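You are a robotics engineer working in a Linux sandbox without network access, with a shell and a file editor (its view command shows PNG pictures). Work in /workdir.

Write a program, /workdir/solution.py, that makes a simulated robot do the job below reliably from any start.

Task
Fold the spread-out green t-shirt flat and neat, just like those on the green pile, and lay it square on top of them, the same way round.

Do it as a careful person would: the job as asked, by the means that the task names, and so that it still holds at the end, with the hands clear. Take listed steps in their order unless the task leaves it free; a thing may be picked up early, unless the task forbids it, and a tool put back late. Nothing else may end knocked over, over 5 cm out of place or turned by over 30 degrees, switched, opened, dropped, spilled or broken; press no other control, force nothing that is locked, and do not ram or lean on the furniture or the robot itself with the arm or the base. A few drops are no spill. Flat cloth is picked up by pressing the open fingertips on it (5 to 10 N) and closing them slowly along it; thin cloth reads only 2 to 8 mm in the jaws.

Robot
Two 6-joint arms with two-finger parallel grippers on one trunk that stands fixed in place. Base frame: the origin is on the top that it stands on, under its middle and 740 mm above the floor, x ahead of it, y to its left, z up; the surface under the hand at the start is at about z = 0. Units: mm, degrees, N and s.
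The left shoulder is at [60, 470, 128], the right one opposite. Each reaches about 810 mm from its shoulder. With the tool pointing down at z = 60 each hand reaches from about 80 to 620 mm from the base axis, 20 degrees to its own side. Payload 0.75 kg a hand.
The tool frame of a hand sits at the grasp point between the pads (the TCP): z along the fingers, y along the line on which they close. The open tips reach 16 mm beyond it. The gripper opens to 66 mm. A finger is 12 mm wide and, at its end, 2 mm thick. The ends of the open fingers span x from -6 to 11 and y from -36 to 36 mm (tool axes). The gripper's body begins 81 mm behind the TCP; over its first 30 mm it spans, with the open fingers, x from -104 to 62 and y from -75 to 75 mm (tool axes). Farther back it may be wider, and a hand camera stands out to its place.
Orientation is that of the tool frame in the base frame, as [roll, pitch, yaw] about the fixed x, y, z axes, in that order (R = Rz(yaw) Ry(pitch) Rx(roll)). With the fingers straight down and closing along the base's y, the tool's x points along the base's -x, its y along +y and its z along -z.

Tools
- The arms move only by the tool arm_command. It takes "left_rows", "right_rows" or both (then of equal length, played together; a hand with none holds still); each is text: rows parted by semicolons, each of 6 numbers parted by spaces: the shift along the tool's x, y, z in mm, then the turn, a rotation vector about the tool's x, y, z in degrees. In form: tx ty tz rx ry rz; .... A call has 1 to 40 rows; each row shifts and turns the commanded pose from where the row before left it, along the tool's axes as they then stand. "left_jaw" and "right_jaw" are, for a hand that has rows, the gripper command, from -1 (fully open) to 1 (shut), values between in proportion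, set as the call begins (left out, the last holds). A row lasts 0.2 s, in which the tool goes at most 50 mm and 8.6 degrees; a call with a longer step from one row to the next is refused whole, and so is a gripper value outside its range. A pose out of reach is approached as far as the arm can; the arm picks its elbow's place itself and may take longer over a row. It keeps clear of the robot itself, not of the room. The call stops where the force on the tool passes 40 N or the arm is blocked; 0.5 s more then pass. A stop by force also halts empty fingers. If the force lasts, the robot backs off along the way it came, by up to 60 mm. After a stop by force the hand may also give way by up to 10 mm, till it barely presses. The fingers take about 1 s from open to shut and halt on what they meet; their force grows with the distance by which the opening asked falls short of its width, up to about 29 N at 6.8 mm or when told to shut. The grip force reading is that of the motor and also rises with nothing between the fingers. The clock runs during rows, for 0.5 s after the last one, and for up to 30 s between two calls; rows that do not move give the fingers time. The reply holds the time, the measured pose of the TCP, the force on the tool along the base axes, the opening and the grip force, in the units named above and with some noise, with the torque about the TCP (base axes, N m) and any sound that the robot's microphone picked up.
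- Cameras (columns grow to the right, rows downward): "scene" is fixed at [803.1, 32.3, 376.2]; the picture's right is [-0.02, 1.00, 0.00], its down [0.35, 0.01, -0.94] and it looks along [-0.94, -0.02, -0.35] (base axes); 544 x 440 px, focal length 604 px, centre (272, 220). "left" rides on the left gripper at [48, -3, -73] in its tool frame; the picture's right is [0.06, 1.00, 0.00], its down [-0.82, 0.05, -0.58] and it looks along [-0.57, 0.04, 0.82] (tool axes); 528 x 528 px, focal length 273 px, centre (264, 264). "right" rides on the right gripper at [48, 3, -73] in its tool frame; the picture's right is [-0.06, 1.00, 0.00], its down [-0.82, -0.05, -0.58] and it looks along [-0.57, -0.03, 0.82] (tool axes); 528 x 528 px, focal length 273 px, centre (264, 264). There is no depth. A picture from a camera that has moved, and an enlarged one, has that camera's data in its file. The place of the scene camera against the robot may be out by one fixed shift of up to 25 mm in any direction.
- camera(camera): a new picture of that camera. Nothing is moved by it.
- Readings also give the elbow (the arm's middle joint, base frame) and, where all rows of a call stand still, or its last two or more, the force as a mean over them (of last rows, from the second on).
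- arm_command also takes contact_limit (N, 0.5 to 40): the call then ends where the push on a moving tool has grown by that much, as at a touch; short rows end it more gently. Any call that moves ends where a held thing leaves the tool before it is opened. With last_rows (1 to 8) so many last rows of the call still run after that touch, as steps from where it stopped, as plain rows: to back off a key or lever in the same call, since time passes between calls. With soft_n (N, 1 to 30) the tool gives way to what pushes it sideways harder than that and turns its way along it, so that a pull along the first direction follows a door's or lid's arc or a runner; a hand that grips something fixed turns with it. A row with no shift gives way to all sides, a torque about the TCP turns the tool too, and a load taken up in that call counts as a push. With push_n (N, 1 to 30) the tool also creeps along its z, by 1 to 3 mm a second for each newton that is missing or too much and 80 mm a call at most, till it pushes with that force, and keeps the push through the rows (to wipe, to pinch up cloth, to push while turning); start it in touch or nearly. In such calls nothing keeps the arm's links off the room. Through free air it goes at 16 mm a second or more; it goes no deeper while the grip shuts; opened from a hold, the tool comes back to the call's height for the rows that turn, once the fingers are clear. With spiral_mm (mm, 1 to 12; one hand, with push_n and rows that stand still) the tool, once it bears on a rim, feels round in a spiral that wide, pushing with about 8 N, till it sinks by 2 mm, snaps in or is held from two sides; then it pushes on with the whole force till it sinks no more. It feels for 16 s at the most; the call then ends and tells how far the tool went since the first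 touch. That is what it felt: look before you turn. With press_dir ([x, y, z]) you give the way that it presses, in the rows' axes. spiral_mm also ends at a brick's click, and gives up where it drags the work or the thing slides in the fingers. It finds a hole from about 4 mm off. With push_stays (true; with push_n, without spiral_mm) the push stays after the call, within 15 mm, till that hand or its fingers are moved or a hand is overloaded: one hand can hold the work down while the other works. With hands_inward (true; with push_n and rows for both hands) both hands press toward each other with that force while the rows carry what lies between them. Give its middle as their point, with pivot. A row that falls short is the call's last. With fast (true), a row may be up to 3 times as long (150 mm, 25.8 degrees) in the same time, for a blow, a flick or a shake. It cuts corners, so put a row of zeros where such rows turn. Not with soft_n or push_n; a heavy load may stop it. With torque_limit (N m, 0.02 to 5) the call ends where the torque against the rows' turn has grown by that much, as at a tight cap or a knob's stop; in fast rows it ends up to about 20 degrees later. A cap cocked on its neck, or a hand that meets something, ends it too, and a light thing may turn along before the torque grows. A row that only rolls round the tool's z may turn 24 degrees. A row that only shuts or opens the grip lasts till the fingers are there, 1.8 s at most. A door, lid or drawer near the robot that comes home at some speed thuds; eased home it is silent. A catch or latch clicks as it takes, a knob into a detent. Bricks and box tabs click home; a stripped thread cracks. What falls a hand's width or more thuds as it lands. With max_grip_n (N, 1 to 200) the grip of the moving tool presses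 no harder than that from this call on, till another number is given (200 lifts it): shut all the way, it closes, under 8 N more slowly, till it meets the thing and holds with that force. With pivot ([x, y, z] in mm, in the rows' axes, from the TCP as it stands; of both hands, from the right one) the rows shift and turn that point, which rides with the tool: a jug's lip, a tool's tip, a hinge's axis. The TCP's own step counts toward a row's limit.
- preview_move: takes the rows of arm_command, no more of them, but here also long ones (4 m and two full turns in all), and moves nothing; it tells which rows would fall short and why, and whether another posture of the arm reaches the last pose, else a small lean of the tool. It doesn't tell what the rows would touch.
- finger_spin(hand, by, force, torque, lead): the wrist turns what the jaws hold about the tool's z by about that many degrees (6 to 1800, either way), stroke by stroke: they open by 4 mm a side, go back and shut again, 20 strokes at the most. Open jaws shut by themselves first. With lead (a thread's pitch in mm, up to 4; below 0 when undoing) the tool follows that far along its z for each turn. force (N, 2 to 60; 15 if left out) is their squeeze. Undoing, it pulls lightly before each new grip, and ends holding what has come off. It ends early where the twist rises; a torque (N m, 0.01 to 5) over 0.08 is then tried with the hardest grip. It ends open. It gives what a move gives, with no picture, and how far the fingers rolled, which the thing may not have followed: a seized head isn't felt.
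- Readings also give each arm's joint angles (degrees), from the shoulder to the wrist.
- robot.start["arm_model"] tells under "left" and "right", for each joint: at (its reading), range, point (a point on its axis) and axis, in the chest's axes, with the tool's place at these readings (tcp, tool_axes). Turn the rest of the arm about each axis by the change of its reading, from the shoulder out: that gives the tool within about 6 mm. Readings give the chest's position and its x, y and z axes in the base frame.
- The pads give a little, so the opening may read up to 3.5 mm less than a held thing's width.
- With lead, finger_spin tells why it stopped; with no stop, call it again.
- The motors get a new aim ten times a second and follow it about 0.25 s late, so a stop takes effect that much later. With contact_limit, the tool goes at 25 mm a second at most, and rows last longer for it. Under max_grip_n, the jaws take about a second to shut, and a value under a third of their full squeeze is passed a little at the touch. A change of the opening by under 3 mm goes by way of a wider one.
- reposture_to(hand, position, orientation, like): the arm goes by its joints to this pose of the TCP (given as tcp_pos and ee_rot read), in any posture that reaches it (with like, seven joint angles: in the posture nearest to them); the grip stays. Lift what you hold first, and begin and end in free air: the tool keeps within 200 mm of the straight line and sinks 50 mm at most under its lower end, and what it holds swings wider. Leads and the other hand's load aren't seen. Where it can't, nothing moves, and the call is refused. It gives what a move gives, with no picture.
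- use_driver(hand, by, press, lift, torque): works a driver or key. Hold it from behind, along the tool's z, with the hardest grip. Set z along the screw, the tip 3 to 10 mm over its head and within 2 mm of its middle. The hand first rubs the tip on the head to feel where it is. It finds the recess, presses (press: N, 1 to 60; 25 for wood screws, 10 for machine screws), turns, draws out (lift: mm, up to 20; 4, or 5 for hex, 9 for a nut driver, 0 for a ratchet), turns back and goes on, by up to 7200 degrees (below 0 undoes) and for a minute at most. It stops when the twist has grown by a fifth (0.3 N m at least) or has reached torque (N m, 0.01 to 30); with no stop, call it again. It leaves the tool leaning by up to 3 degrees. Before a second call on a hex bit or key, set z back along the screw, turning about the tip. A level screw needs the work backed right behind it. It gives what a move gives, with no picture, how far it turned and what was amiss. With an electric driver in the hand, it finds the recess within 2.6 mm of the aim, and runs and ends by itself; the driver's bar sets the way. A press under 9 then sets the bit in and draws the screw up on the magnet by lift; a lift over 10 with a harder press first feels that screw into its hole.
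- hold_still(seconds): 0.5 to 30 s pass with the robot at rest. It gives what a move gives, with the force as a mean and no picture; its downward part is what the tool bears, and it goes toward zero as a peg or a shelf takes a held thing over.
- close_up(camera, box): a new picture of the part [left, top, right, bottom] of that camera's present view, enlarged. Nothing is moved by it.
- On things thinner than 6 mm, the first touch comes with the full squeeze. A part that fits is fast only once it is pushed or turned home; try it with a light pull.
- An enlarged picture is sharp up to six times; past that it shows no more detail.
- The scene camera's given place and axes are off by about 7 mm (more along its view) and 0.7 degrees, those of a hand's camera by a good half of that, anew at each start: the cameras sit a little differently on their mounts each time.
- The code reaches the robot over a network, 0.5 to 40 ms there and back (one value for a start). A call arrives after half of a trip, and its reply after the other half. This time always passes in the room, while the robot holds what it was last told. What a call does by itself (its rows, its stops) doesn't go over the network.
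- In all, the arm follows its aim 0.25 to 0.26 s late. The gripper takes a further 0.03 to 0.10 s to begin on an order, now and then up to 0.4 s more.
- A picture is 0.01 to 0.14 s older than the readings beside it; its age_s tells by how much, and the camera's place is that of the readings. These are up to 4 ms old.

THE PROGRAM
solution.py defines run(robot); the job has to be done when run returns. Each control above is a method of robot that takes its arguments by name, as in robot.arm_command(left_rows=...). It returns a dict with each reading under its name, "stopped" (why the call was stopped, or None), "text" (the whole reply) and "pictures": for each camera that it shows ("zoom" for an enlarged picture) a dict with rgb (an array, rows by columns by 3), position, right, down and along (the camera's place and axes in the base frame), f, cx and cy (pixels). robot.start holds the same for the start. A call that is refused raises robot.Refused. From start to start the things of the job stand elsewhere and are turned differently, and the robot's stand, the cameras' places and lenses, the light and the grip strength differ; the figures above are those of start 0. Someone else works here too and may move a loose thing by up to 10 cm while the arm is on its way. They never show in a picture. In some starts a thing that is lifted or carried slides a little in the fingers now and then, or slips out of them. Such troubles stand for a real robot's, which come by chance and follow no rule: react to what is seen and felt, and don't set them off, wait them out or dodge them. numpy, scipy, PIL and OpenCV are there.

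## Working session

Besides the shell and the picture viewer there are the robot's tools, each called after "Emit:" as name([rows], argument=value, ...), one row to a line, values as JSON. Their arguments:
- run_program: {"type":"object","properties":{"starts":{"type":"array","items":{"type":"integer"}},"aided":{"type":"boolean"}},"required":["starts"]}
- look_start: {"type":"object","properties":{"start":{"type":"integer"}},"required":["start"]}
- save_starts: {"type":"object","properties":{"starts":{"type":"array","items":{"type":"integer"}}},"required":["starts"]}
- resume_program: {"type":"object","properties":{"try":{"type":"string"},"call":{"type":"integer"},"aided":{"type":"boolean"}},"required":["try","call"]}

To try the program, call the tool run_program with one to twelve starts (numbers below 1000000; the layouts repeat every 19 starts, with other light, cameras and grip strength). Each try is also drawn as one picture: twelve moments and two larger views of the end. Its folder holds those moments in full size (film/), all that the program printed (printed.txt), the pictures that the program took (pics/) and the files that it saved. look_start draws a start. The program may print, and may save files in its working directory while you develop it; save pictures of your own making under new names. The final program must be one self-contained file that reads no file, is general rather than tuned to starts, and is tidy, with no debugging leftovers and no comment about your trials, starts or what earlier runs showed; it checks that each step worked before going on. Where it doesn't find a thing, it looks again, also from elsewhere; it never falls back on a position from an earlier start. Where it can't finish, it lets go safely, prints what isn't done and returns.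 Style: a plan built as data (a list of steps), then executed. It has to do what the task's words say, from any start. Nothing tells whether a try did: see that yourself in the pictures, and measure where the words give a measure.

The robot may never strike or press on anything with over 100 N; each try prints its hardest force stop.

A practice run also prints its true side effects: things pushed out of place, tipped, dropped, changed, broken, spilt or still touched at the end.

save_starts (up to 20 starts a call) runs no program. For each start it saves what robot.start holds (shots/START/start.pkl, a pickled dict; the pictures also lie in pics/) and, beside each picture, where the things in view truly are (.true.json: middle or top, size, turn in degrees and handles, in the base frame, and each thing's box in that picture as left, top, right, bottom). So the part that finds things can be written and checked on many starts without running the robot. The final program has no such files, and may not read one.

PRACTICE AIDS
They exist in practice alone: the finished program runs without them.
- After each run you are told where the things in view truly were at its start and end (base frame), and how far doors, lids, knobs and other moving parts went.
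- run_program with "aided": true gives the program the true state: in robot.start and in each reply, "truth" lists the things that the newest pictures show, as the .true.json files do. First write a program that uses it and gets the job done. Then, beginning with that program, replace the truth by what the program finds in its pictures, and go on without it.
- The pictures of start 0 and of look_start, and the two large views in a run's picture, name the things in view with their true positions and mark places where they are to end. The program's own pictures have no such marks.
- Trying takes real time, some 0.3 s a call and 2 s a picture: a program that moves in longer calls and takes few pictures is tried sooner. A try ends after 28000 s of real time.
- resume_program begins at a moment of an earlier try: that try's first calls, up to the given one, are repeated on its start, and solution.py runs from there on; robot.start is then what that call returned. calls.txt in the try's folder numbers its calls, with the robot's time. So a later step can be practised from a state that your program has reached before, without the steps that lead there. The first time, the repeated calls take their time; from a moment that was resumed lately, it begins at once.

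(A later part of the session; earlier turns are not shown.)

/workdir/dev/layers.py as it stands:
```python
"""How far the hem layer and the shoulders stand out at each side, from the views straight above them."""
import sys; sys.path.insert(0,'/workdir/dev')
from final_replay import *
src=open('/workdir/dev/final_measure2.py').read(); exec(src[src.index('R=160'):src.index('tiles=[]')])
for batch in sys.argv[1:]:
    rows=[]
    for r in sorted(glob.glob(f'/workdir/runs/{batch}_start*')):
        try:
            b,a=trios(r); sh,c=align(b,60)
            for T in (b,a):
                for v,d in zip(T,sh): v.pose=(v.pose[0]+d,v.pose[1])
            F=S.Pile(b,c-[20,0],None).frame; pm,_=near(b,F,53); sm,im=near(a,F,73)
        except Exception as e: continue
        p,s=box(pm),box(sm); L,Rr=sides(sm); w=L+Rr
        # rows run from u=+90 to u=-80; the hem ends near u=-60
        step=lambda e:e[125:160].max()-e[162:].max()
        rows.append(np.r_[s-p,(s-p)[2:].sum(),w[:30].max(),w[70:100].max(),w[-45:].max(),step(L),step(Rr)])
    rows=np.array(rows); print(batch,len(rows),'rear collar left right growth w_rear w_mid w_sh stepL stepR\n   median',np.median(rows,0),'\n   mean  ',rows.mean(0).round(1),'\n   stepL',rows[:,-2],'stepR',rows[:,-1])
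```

Emit:
run_program(starts=[332,333,334,335,336,337,338,339,340,341,342,346])

```text
start 332: the program ran to its end; ended at 318 s after 189 calls; force stops 0; side effects: none; picture: runs/047_start332/film.png
truly, at the start (base frame, mm): green t-shirt middle [324.0, -100.0, 2.0], its own corners (two of the hem, then the upper outer ends) [[108.0, 87.0, 2.0], [79.0, -245.0, 2.0], [415.0, -361.0, 3.0], [459.0, 141.0, 3.0]], the middle of its top edge [526.0, -118.0, 2.0], 100% lying open; folded green t-shirt middle [374.0, 309.0, 52.0], turned 90.0 degrees; folded green t-shirt middle [368.0, 315.0, 31.0], turned 91.0 degrees; folded green t-shirt middle [365.0, 311.0, 10.0], turned 89.0 degrees
truly, at the end (base frame, mm): green t-shirt middle [387.0, 306.0, 75.0], its own corners (two of the hem, then the upper outer ends) [[300.0, 278.0, 73.0], [305.0, 331.0, 75.0], [382.0, 282.0, 71.0], [354.0, 355.0, 76.0]], the middle of its top edge [280.0, 315.0, 64.0], 26% lying open; folded green t-shirt middle [383.0, 305.0, 52.0], turned 89.0 degrees; folded green t-shirt middle [367.0, 309.0, 31.0], turned 90.0 degrees; folded green t-shirt middle [362.0, 307.0, 10.0], turned 91.0 degrees
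The shirt lies folded on the pile.

start 333: the program ran to its end; ended at 334 s after 193 calls; force stops 0; side effects: none; picture: runs/047_start333/film.png
truly, at the start (base frame, mm): green t-shirt middle [297.0, 20.0, 2.0], its own corners (two of the hem, then the upper outer ends) [[61.0, 180.0, 2.0], [71.0, -153.0, 2.0], [419.0, -229.0, 3.0], [404.0, 276.0, 3.0]], the middle of its top edge [500.0, 26.0, 2.0], 100% lying open; folded green t-shirt middle [374.0, 409.0, 52.0], turned 90.0 degrees; folded green t-shirt middle [368.0, 415.0, 31.0], turned 91.0 degrees; folded green t-shirt middle [365.0, 411.0, 10.0], turned 89.0 degrees
truly, at the end (base frame, mm): green t-shirt middle [376.0, 412.0, 74.0], its own corners (two of the hem, then the upper outer ends) [[313.0, 384.0, 72.0], [316.0, 435.0, 69.0], [363.0, 414.0, 67.0], [336.0, 456.0, 80.0]], the middle of its top edge [252.0, 413.0, 63.0], 30% lying open; folded green t-shirt middle [368.0, 401.0, 52.0], turned 88.0 degrees; folded green t-shirt middle [353.0, 404.0, 31.0], turned 91.0 degrees; folded green t-shirt middle [352.0, 403.0, 10.0], turned 91.0 degrees
The shirt lies folded on the pile.

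start 334: the program ran to its end; ended at 383 s after 218 calls; force stops 0; side effects: none; picture: runs/047_start334/film.png
truly, at the start (base frame, mm): green t-shirt middle [301.0, -2.0, 2.0], its own corners (two of the hem, then the upper outer ends) [[55.0, 141.0, 2.0], [87.0, -190.0, 2.0], [439.0, -243.0, 3.0], [391.0, 260.0, 3.0]], the middle of its top edge [503.0, 17.0, 2.0], 100% lying open; folded green t-shirt middle [374.0, 409.0, 52.0], turned 90.0 degrees; folded green t-shirt middle [368.0, 415.0, 31.0], turned 91.0 degrees; folded green t-shirt middle [365.0, 411.0, 10.0], turned 89.0 degrees
truly, at the end (base frame, mm): green t-shirt middle [387.0, 407.0, 75.0], its own corners (two of the hem, then the upper outer ends) [[316.0, 369.0, 71.0], [307.0, 442.0, 71.0], [371.0, 383.0, 69.0], [338.0, 457.0, 77.0]], the middle of its top edge [275.0, 401.0, 64.0], 27% lying open; folded green t-shirt middle [376.0, 411.0, 52.0], turned 89.0 degrees; folded green t-shirt middle [360.0, 415.0, 31.0], turned 90.0 degrees; folded green t-shirt middle [358.0, 414.0, 10.0], turned 90.0 degrees
While trying to lay the shirt on the pile: the right hand holds too little cloth.
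The shirt lies folded on the pile.

start 335: the program ran to its end; ended at 339 s after 193 calls; force stops 0; side effects: none; picture: runs/047_start335/film.png
truly, at the start (base frame, mm): green t-shirt middle [290.0, -15.0, 2.0], its own corners (two of the hem, then the upper outer ends) [[74.0, 172.0, 2.0], [45.0, -160.0, 2.0], [382.0, -276.0, 3.0], [426.0, 227.0, 3.0]], the middle of its top edge [492.0, -32.0, 2.0], 100% lying open; folded green t-shirt middle [374.0, 409.0, 52.0], turned 90.0 degrees; folded green t-shirt middle [368.0, 415.0, 31.0], turned 91.0 degrees; folded green t-shirt middle [365.0, 411.0, 10.0], turned 89.0 degrees
truly, at the end (base frame, mm): green t-shirt middle [374.0, 411.0, 74.0], its own corners (two of the hem, then the upper outer ends) [[289.0, 392.0, 72.0], [286.0, 440.0, 72.0], [360.0, 392.0, 68.0], [340.0, 448.0, 75.0]], the middle of its top edge [267.0, 412.0, 63.0], 27% lying open; folded green t-shirt middle [379.0, 408.0, 52.0], turned 88.0 degrees; folded green t-shirt middle [362.0, 414.0, 31.0], turned 89.0 degrees; folded green t-shirt middle [360.0, 413.0, 10.0], turned 90.0 degrees
The shirt lies folded on the pile.

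start 336: the program ran to its end; ended at 330 s after 193 calls; force stops 0; side effects: none; picture: runs/047_start336/film.png
truly, at the start (base frame, mm): green t-shirt middle [289.0, 3.0, 2.0], its own corners (two of the hem, then the upper outer ends) [[50.0, 159.0, 2.0], [65.0, -174.0, 2.0], [415.0, -244.0, 3.0], [392.0, 260.0, 3.0]], the middle of its top edge [492.0, 12.0, 2.0], 100% lying open; folded green t-shirt middle [374.0, 409.0, 52.0], turned 90.0 degrees; folded green t-shirt middle [368.0, 415.0, 31.0], turned 91.0 degrees; folded green t-shirt middle [365.0, 411.0, 10.0], turned 89.0 degrees
truly, at the end (base frame, mm): green t-shirt middle [377.0, 412.0, 75.0], its own corners (two of the hem, then the upper outer ends) [[286.0, 387.0, 71.0], [291.0, 439.0, 72.0], [381.0, 397.0, 67.0], [349.0, 440.0, 74.0]], the middle of its top edge [268.0, 421.0, 67.0], 27% lying open; folded green t-shirt middle [372.0, 410.0, 52.0], turned 88.0 degrees; folded green t-shirt middle [357.0, 414.0, 31.0], turned 90.0 degrees; folded green t-shirt middle [355.0, 413.0, 10.0], turned 90.0 degrees
The shirt lies folded on the pile.

start 337: the program ran to its end; ended at 372 s after 217 calls; force stops 0; side effects: none; picture: runs/047_start337/film.png
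truly, at the start (base frame, mm): green t-shirt middle [280.0, 101.0, 2.0], its own corners (two of the hem, then the upper outer ends) [[52.0, 271.0, 2.0], [46.0, -62.0, 2.0], [390.0, -153.0, 3.0], [399.0, 351.0, 3.0]], the middle of its top edge [483.0, 97.0, 2.0], 100% lying open; folded green t-shirt middle [324.0, 509.0, 52.0], turned 90.0 degrees; folded green t-shirt middle [318.0, 515.0, 31.0], turned 91.0 degrees; folded green t-shirt middle [315.0, 511.0, 10.0], turned 89.0 degrees
truly, at the end (base frame, mm): green t-shirt middle [329.0, 515.0, 76.0], its own corners (two of the hem, then the upper outer ends) [[234.0, 477.0, 76.0], [246.0, 549.0, 73.0], [337.0, 509.0, 67.0], [306.0, 553.0, 76.0]], the middle of its top edge [222.0, 516.0, 64.0], 27% lying open; folded green t-shirt middle [325.0, 513.0, 52.0], turned 91.0 degrees; folded green t-shirt middle [307.0, 516.0, 31.0], turned 91.0 degrees; folded green t-shirt middle [306.0, 516.0, 10.0], turned 91.0 degrees
While trying to fold the left side in: the left hand holds too little cloth.
The shirt lies folded on the pile.

start 338: the program ran to its end; ended at 329 s after 193 calls; force stops 0; side effects: none; picture: runs/047_start338/film.png
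truly, at the start (base frame, mm): green t-shirt middle [323.0, 5.0, 2.0], its own corners (two of the hem, then the upper outer ends) [[93.0, 174.0, 2.0], [90.0, -159.0, 2.0], [435.0, -249.0, 3.0], [440.0, 256.0, 3.0]], the middle of its top edge [526.0, 3.0, 2.0], 100% lying open; folded green t-shirt middle [374.0, 409.0, 52.0], turned 90.0 degrees; folded green t-shirt middle [368.0, 415.0, 31.0], turned 91.0 degrees; folded green t-shirt middle [365.0, 411.0, 10.0], turned 89.0 degrees
truly, at the end (base frame, mm): green t-shirt middle [381.0, 406.0, 74.0], its own corners (two of the hem, then the upper outer ends) [[296.0, 379.0, 71.0], [299.0, 440.0, 71.0], [382.0, 391.0, 67.0], [356.0, 465.0, 75.0]], the middle of its top edge [270.0, 401.0, 60.0], 26% lying open; folded green t-shirt middle [386.0, 409.0, 52.0], turned 89.0 degrees; folded green t-shirt middle [366.0, 414.0, 31.0], turned 89.0 degrees; folded green t-shirt middle [364.0, 413.0, 10.0], turned 89.0 degrees
The shirt lies folded on the pile.

start 339: the program ran to its end; ended at 335 s after 193 calls; force stops 0; side effects: none; picture: runs/047_start339/film.png
truly, at the start (base frame, mm): green t-shirt middle [283.0, -2.0, 2.0], its own corners (two of the hem, then the upper outer ends) [[50.0, 163.0, 2.0], [53.0, -170.0, 2.0], [400.0, -254.0, 3.0], [396.0, 251.0, 3.0]], the middle of its top edge [486.0, -1.0, 2.0], 100% lying open; folded green t-shirt middle [324.0, 409.0, 52.0], turned 90.0 degrees; folded green t-shirt middle [318.0, 415.0, 31.0], turned 91.0 degrees; folded green t-shirt middle [315.0, 411.0, 10.0], turned 89.0 degrees
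truly, at the end (base frame, mm): green t-shirt middle [324.0, 413.0, 75.0], its own corners (two of the hem, then the upper outer ends) [[240.0, 387.0, 72.0], [246.0, 442.0, 75.0], [329.0, 383.0, 71.0], [326.0, 444.0, 75.0]], the middle of its top edge [211.0, 425.0, 62.0], 27% lying open; folded green t-shirt middle [325.0, 410.0, 52.0], turned 89.0 degrees; folded green t-shirt middle [307.0, 415.0, 31.0], turned 90.0 degrees; folded green t-shirt middle [304.0, 414.0, 10.0], turned 91.0 degrees
The shirt lies folded on the pile.

start 340: the program ran to its end; ended at 331 s after 193 calls; force stops 0; side effects: none; picture: runs/047_start340/film.png
truly, at the start (base frame, mm): green t-shirt middle [325.0, -41.0, 2.0], its own corners (two of the hem, then the upper outer ends) [[94.0, 126.0, 2.0], [93.0, -207.0, 2.0], [439.0, -294.0, 3.0], [440.0, 211.0, 3.0]], the middle of its top edge [528.0, -41.0, 2.0], 100% lying open; folded green t-shirt middle [374.0, 409.0, 52.0], turned 90.0 degrees; folded green t-shirt middle [368.0, 415.0, 31.0], turned 91.0 degrees; folded green t-shirt middle [365.0, 411.0, 10.0], turned 89.0 degrees
truly, at the end (base frame, mm): green t-shirt middle [388.0, 399.0, 74.0], its own corners (two of the hem, then the upper outer ends) [[325.0, 374.0, 71.0], [319.0, 425.0, 70.0], [368.0, 358.0, 71.0], [329.0, 450.0, 77.0]], the middle of its top edge [270.0, 397.0, 64.0], 27% lying open; folded green t-shirt middle [377.0, 407.0, 52.0], turned 92.0 degrees; folded green t-shirt middle [361.0, 407.0, 31.0], turned 92.0 degrees; folded green t-shirt middle [359.0, 407.0, 10.0], turned 91.0 degrees
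The shirt lies folded on the pile.

start 341: the program ran to its end; ended at 339 s after 193 calls; force stops 0; side effects: none; picture: runs/047_start341/film.png
truly, at the start (base frame, mm): green t-shirt middle [278.0, 35.0, 2.0], its own corners (two of the hem, then the upper outer ends) [[48.0, 203.0, 2.0], [45.0, -130.0, 2.0], [391.0, -218.0, 3.0], [395.0, 286.0, 3.0]], the middle of its top edge [481.0, 33.0, 2.0], 100% lying open; folded green t-shirt middle [374.0, 459.0, 52.0], turned 90.0 degrees; folded green t-shirt middle [368.0, 465.0, 31.0], turned 91.0 degrees; folded green t-shirt middle [365.0, 461.0, 10.0], turned 89.0 degrees
truly, at the end (base frame, mm): green t-shirt middle [376.0, 462.0, 75.0], its own corners (two of the hem, then the upper outer ends) [[293.0, 420.0, 73.0], [295.0, 496.0, 73.0], [387.0, 442.0, 69.0], [334.0, 512.0, 78.0]], the middle of its top edge [259.0, 472.0, 63.0], 28% lying open; folded green t-shirt middle [373.0, 460.0, 52.0], turned 89.0 degrees; folded green t-shirt middle [357.0, 465.0, 31.0], turned 90.0 degrees; folded green t-shirt middle [356.0, 465.0, 10.0], turned 90.0 degrees
The shirt lies folded on the pile.

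start 342: the program ran to its end; ended at 333 s after 193 calls; force stops 0; side effects: none; picture: runs/047_start342/film.png
truly, at the start (base frame, mm): green t-shirt middle [319.0, 12.0, 2.0], its own corners (two of the hem, then the upper outer ends) [[81.0, 170.0, 2.0], [94.0, -163.0, 2.0], [443.0, -235.0, 3.0], [424.0, 269.0, 3.0]], the middle of its top edge [522.0, 20.0, 2.0], 100% lying open; folded green t-shirt middle [374.0, 409.0, 52.0], turned 90.0 degrees; folded green t-shirt middle [368.0, 415.0, 31.0], turned 91.0 degrees; folded green t-shirt middle [365.0, 411.0, 10.0], turned 89.0 degrees
truly, at the end (base frame, mm): green t-shirt middle [377.0, 409.0, 74.0], its own corners (two of the hem, then the upper outer ends) [[303.0, 387.0, 71.0], [297.0, 437.0, 72.0], [377.0, 363.0, 71.0], [325.0, 465.0, 76.0]], the middle of its top edge [260.0, 412.0, 64.0], 27% lying open; folded green t-shirt middle [367.0, 411.0, 52.0], turned 90.0 degrees; folded green t-shirt middle [359.0, 415.0, 31.0], turned 90.0 degrees; folded green t-shirt middle [357.0, 414.0, 10.0], turned 90.0 degrees
The shirt lies folded on the pile.

start 346: the program ran to its end; ended at 338 s after 195 calls; force stops 0; side effects: none; picture: runs/047_start346/film.png
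truly, at the start (base frame, mm): green t-shirt middle [320.0, 83.0, 2.0], its own corners (two of the hem, then the upper outer ends) [[71.0, 221.0, 2.0], [110.0, -110.0, 2.0], [464.0, -154.0, 3.0], [404.0, 347.0, 3.0]], the middle of its top edge [522.0, 107.0, 2.0], 100% lying open; folded green t-shirt middle [374.0, 509.0, 52.0], turned 90.0 degrees; folded green t-shirt middle [368.0, 515.0, 31.0], turned 91.0 degrees; folded green t-shirt middle [365.0, 511.0, 10.0], turned 89.0 degrees
truly, at the end (base frame, mm): green t-shirt middle [375.0, 507.0, 75.0], its own corners (two of the hem, then the upper outer ends) [[293.0, 482.0, 72.0], [295.0, 535.0, 70.0], [373.0, 488.0, 70.0], [335.0, 558.0, 78.0]], the middle of its top edge [261.0, 502.0, 62.0], 26% lying open; folded green t-shirt middle [375.0, 510.0, 52.0], turned 87.0 degrees; folded green t-shirt middle [360.0, 514.0, 31.0], turned 90.0 degrees; folded green t-shirt middle [359.0, 513.0, 10.0], turned 90.0 degrees
The shirt lies folded on the pile.
```

```bash
cd /workdir && cmp solution.py dev/final_v3.py && echo same && python3 dev/final_measure2.py 047 && cp pics/t.png pics/t_m2.png && python3 dev/final_measure.py 047 && cp pics/t.png pics/t_m1.png && python3 dev/layers.py 047
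```

```text
same
start | pile box | beyond it: rear collar left right | growth in width | width at rear, middle, shoulders
    332 | 221 178 | [ 9 -6  2  1] | 3 | [173 177 181] pile 178
    333 | 219 189 | [22  7 15  4] | 19 | [181 194 209] pile 190
    334 | 214 179 | [19 -7 -1 14] | 13 | [167 184 191] pile 179
    335 | 218 180 | [ 8 -2  7  4] | 11 | [175 187 191] pile 180
    336 | 220 178 | [ 4 -6  7  3] | 10 | [176 185 188] pile 178
    337 | 214 176 | [ 6 -5  9 -2] | 7 | [165 176 183] pile 176
    338 | 215 173 | [10 -2  1 10] | 11 | [172 180 183] pile 173
    339 | 218 181 | [9 6 3 2] | 5 | [169 182 185] pile 181
    340 | 216 179 | [18 -2 -2 15] | 13 | [183 188 192] pile 179
    341 | 226 185 | [10  2  0  5] | 5 | [177 185 189] pile 185
    342 | 225 183 | [7 6 0 5] | 5 | [177 182 189] pile 183
    346 | 221 179 | [ 8 -5  2  7] | 9 | [175 178 188] pile 179
mean [ 10.8  -1.2   3.6   5.7   9.2 174.2 183.2 189.1 180.1] sd [5.4 4.9 4.8 4.9 4.4 5.1 4.9 6.9 4.2]
start | pile LxW | shirt LxW | top z | turn | edge offsets out(+) rear, collar, left, right | farthest point beyond pile edge | beyond own edge
332 | 204 176 | 198 173 | 98.0 | 12.0 | [ 7 -8 -1 -2] | [ 8 -9  6  1] | [10 15  2 20] pile own [ 4 11 11  1]
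333 | 204 174 | 221 181 | 90.0 | -3.0 | [11  5 10 -3] | [10  2 11  1] | [ 6  8  1 11] pile own [ 4 10  3  1]
334 | 201 169 | 205 169 | 94.0 | -0.5 | [13 -9 -3  3] | [ 12 -10  -1   7] | [2 8 3 5] pile own [3 9 2 2]
335 | 203 175 | 204 185 | 90.0 | 3.0 | [ 3 -2  9  2] | [ 5  0 12  3] | [ 2 14  2 10] pile own [2 9 1 5]
336 | 201 172 | 197 181 | 98.0 | 3.5 | [ 3 -8  8  2] | [  4 -10  12   4] | [ 2 12  3  9] pile own [ 5 11  2  3]
337 | 198 170 | 193 173 | 98.0 | 1.5 | [ 3 -7  6 -2] | [ 3 -8  8 -5] | [3 7 3 5] pile own [3 9 1 7]
338 | 195 170 | 200 165 | 94.0 | 9.0 | [ 4 -4 -3 -2] | [ 4 -7 -3 -1] | [ 4 10  2 14] pile own [10 15 12  2]
339 | 202 172 | 201 166 | 98.0 | 3.5 | [-1 -2  2 -8] | [ 4  5  6 -6] | [ 4 13  4  2] pile own [2 9 1 2]
340 | 201 171 | 208 174 | 88.0 | -4.5 | [11 -6 -5  9] | [20 -3  1  8] | [ 5 10  2  5] pile own [ 1 11  1  7]
341 | 209 179 | 213 178 | 96.0 | 4.0 | [ 3 -1 -2 -2] | [ 7 -1  4 -1] | [3 9 1 3] pile own [ 4 11  1  2]
342 | 209 179 | 214 170 | 96.0 | 0.0 | [ 5  0 -7 -2] | [ 6  4 -4 -1] | [ 3 13  4  7] pile own [2 9 1 6]
346 | 204 174 | 204 176 | 94.0 | -2.0 | [ 3 -4  0  1] | [ 5 -6  0  4] | [3 9 1 9] pile own [ 3 12  2  9]
047 12 rear collar left right growth w_rear w_mid w_sh stepL stepR
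   median [  9.   -2.    2.    4.5   9.5 175.  183.  188.5   0.5   1.5] 
   mean   [ 10.8  -1.2   3.6   5.7   9.2 174.2 183.2 189.1   0.8   1.9] 
   stepL [ 1 -2 -1  3  1  7  0  1  0 -1 -1  1] stepR [ 2  0  3  1  4  1  5  0  6  3 -2  0]
```

```bash
cd /workdir && python3 dev/final_ends.py 047 332 333 334 335 336 337 && cp pics/t.png pics/t_e1.png && python3 dev/final_ends.py 047 338 339 340 341 342 346 && cp pics/t.png pics/t_e2.png; ls pics | tail -20
```

```text
(900, 1800, 3)
(900, 1800, 3)
b.png
e1.png
e2.png
labels.png
m.png
m043.png
m045.png
m2.png
starts0.png
starts1.png
starts2.png
starts3.png
t.png
t2.png
t9.png
t_e1.png
t_e2.png
t_m1.png
t_m2.png
t_print.png
```

View /workdir/pics/t_e1.png

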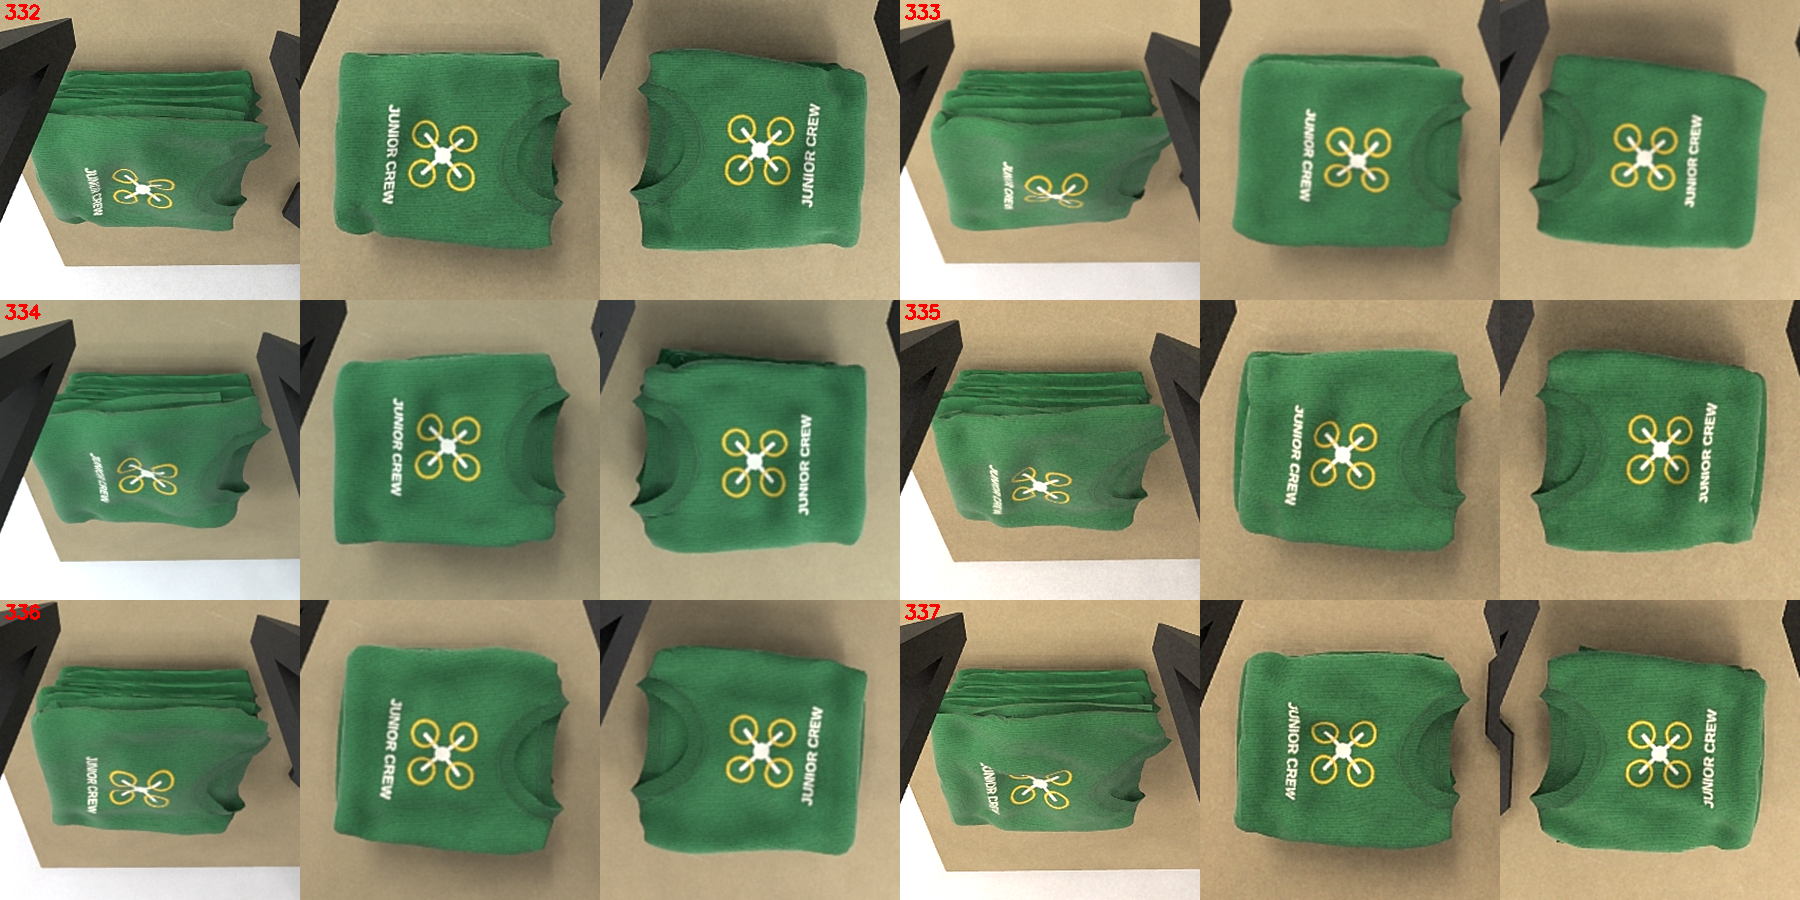

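View /workdir/pics/t_e2.png

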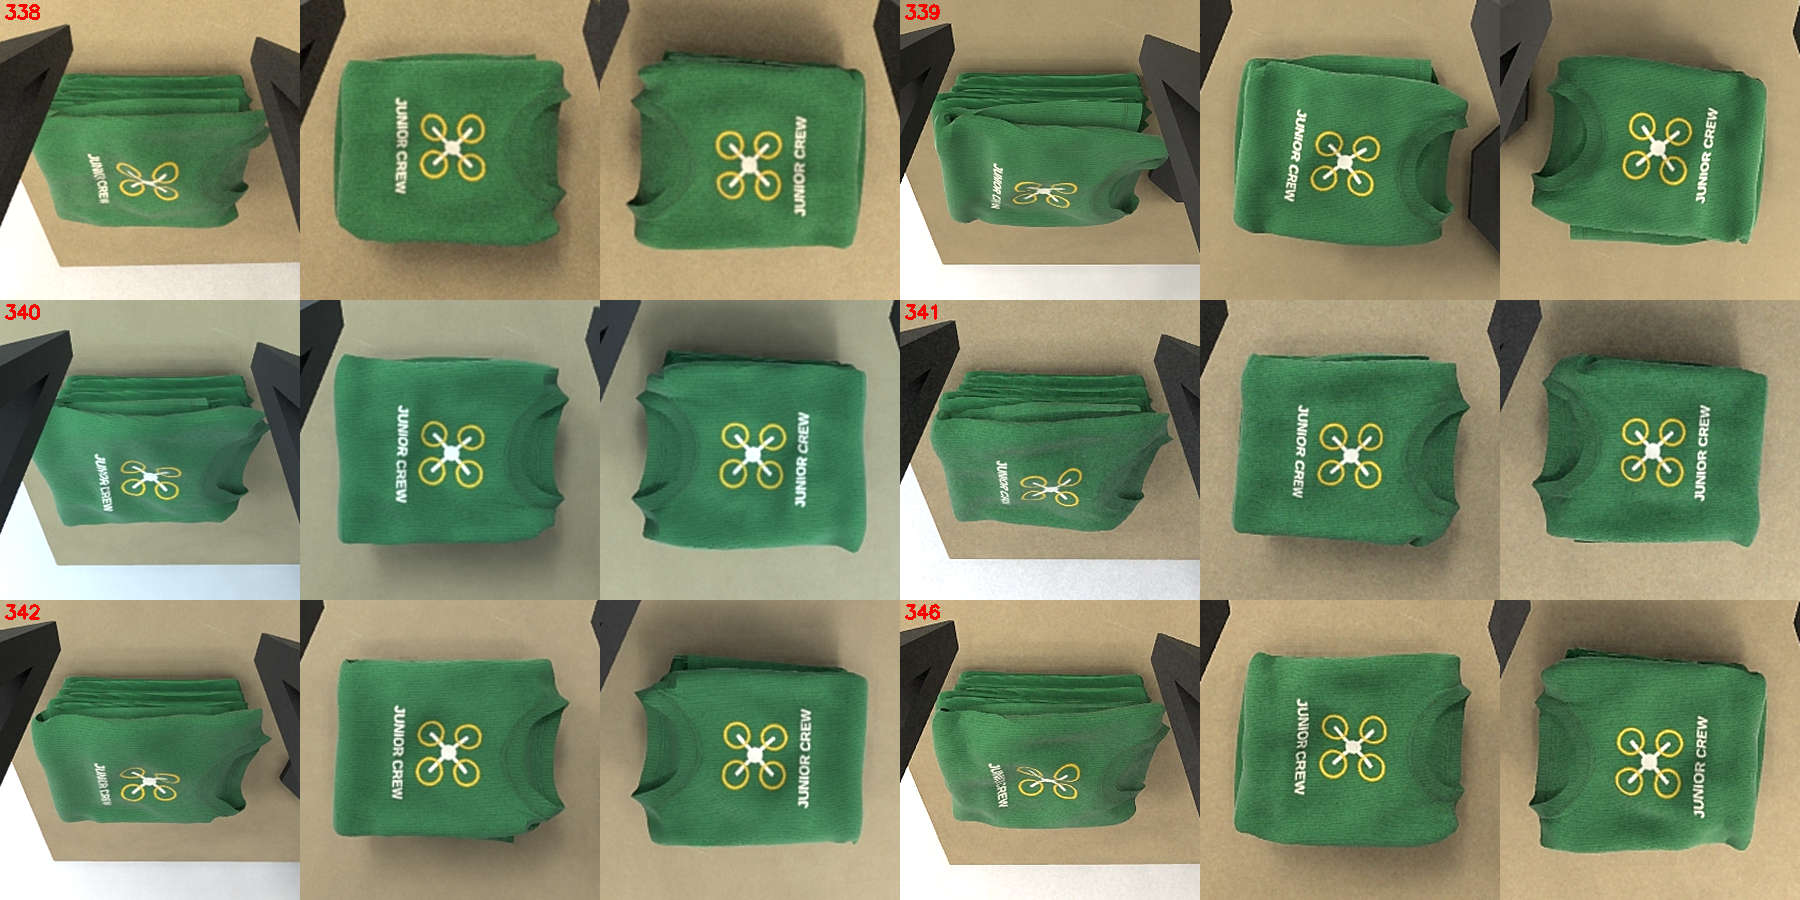

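View /workdir/pics/t_m1.png

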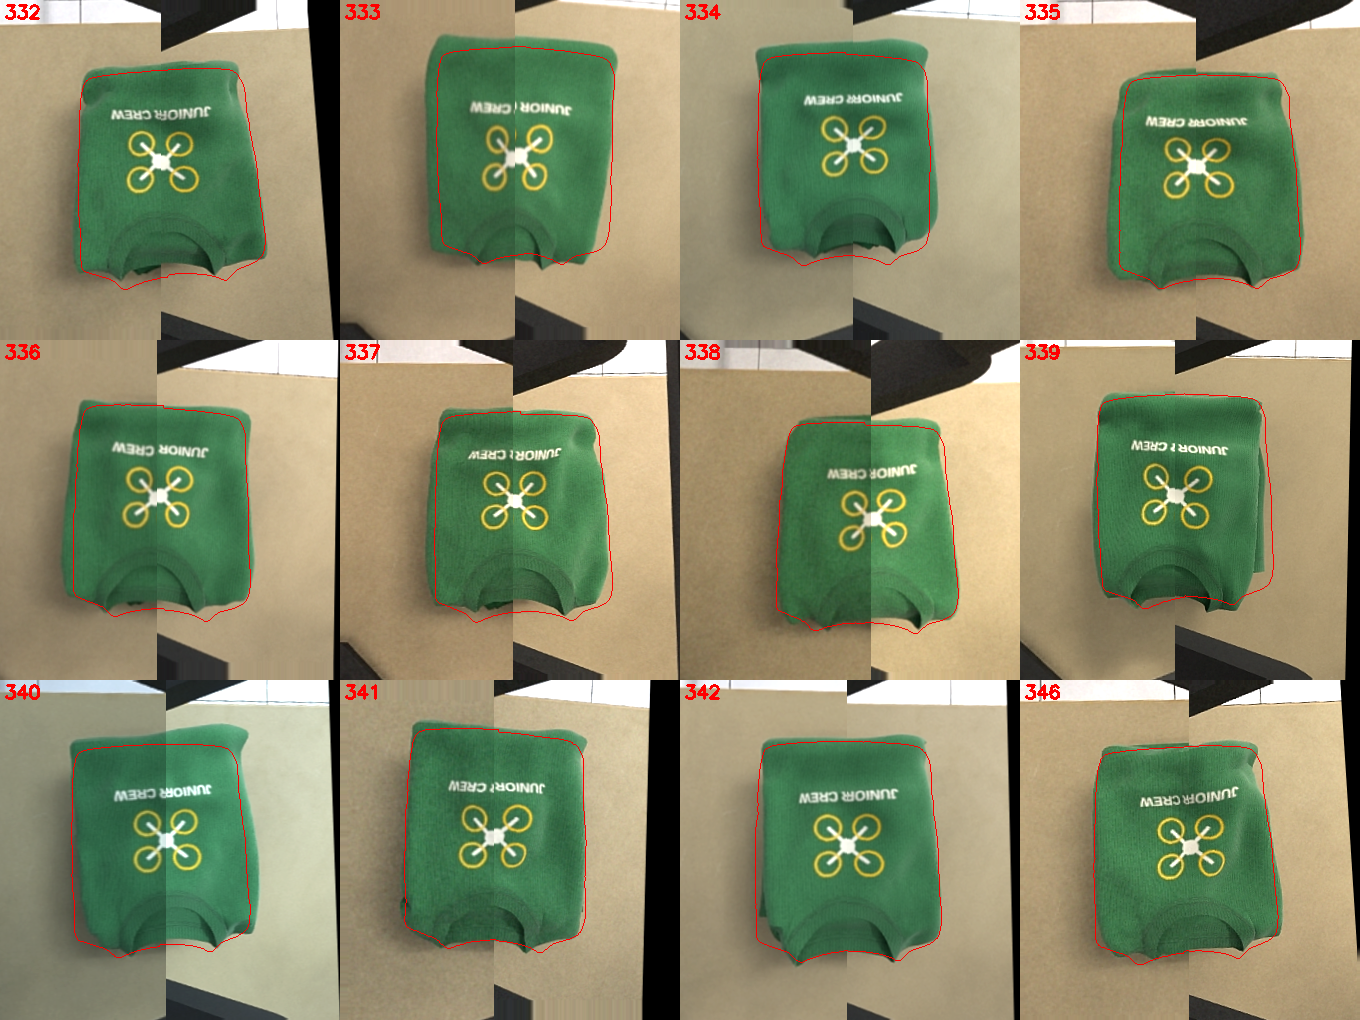

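```bash
cd /workdir && ls; ls runs 2>/dev/null | tail -3; cat dev/final_measure2.py; wc -l solution.py
```

```text
dev
pics
runs
shots
solution.py
start0
047_start341
047_start342
047_start346
"""Laid shirt against the bare pile; each side is taken from the view straight above it, the ends from both."""
import sys; sys.path.insert(0,'/workdir/dev')
from final_replay import *
R=160
def grid(F,z):
    u,v=np.meshgrid(R-np.arange(2*R),R-np.arange(2*R),indexing='ij'); w=F.world(np.stack([u,v],-1)); return np.dstack([w,np.full(u.shape,z)])
def near(T,F,z):
    a,b=sorted(T[1:],key=lambda v:-v.pose[0][1]); g=grid(F,z)
    def get(v):
        filled=cv2.fillPoly(np.zeros(v.cloth.shape,np.uint8),v.outlines(),1); return v.sample(filled,g)>0.5,np.dstack([v.sample(v.rgb[...,k],g) for k in (2,1,0)])
    (ma,ia),(mb,ib)=get(a),get(b); m=np.hstack([ma[:,:R],mb[:,R:]]); n,l,st,_=cv2.connectedComponentsWithStats(np.uint8(m)); m=l==1+np.argmax(st[1:,4])
    return m,np.hstack([ia[:,:R],ib[:,R:]])
def sides(m):
    rows=np.arange(R-90,R+81); return np.array([R-np.argmax(m[r]) for r in rows]),np.array([2*R-1-np.argmax(m[r,::-1])-R for r in rows])
def box(m):
    ar=np.where(m.sum(1)>2)[0]; ac=np.where(m.sum(0)>2)[0]; return np.array([R-ar[0],ar[-1]-R,R-ac[0],ac[-1]-R])
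tiles=[]; rows=[]
print('start | pile box | beyond it: rear collar left right | growth in width | width at rear, middle, shoulders')
for r in sorted(sum((glob.glob(f'/workdir/runs/{a}_start*') for a in sys.argv[1:]),[])):
    if not glob.glob(r+'/pics/*'): continue
    try:
        b,a=trios(r); sh,c=align(b,60)
        for T in (b,a):
            for v,d in zip(T,sh): v.pose=(v.pose[0]+d,v.pose[1])
        F=S.Pile(b,c-[20,0],None).frame
    except Exception as e: print(r,e); continue
    pm,_=near(b,F,53); sm,im=near(a,F,73); p,s=box(pm),box(sm); L,Rr=sides(sm); w=L+Rr; pl,pr=sides(pm)
    row=np.r_[s-p,(s-p)[2:].sum(),w[:30].max(),w[70:100].max(),w[-45:].max(),(pl+pr).max()]; rows.append(row)
    print('%7s'%r.split('start')[1],'|',p[:2].sum(),p[2:].sum(),'|',s-p,'|',(s-p)[2:].sum(),'|',row[5:8],'pile',row[8])
    im=np.ascontiguousarray(np.uint8(np.clip(im*(125/np.median(im[sm][:,1]))**0.8,0,255)))
    cv2.drawContours(im,cv2.findContours(np.uint8(pm),cv2.RETR_EXTERNAL,cv2.CHAIN_APPROX_NONE)[0],-1,(0,0,255),1); cv2.putText(im,r.split('start')[1],(24,30),0,0.6,(0,0,255),2); tiles.append(im[10:-20,20:-20])
print('mean',np.mean(rows,0).round(1),'sd',np.std(rows,0).round(1))
for t,r in zip(tiles,range(99)): pass
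while len(tiles)%6: tiles.append(np.zeros_like(tiles[0]))
cv2.imwrite('/workdir/pics/t.png',np.vstack([np.hstack(tiles[i:i+6]) for i in range(0,len(tiles),6)]))
1184 solution.py
```

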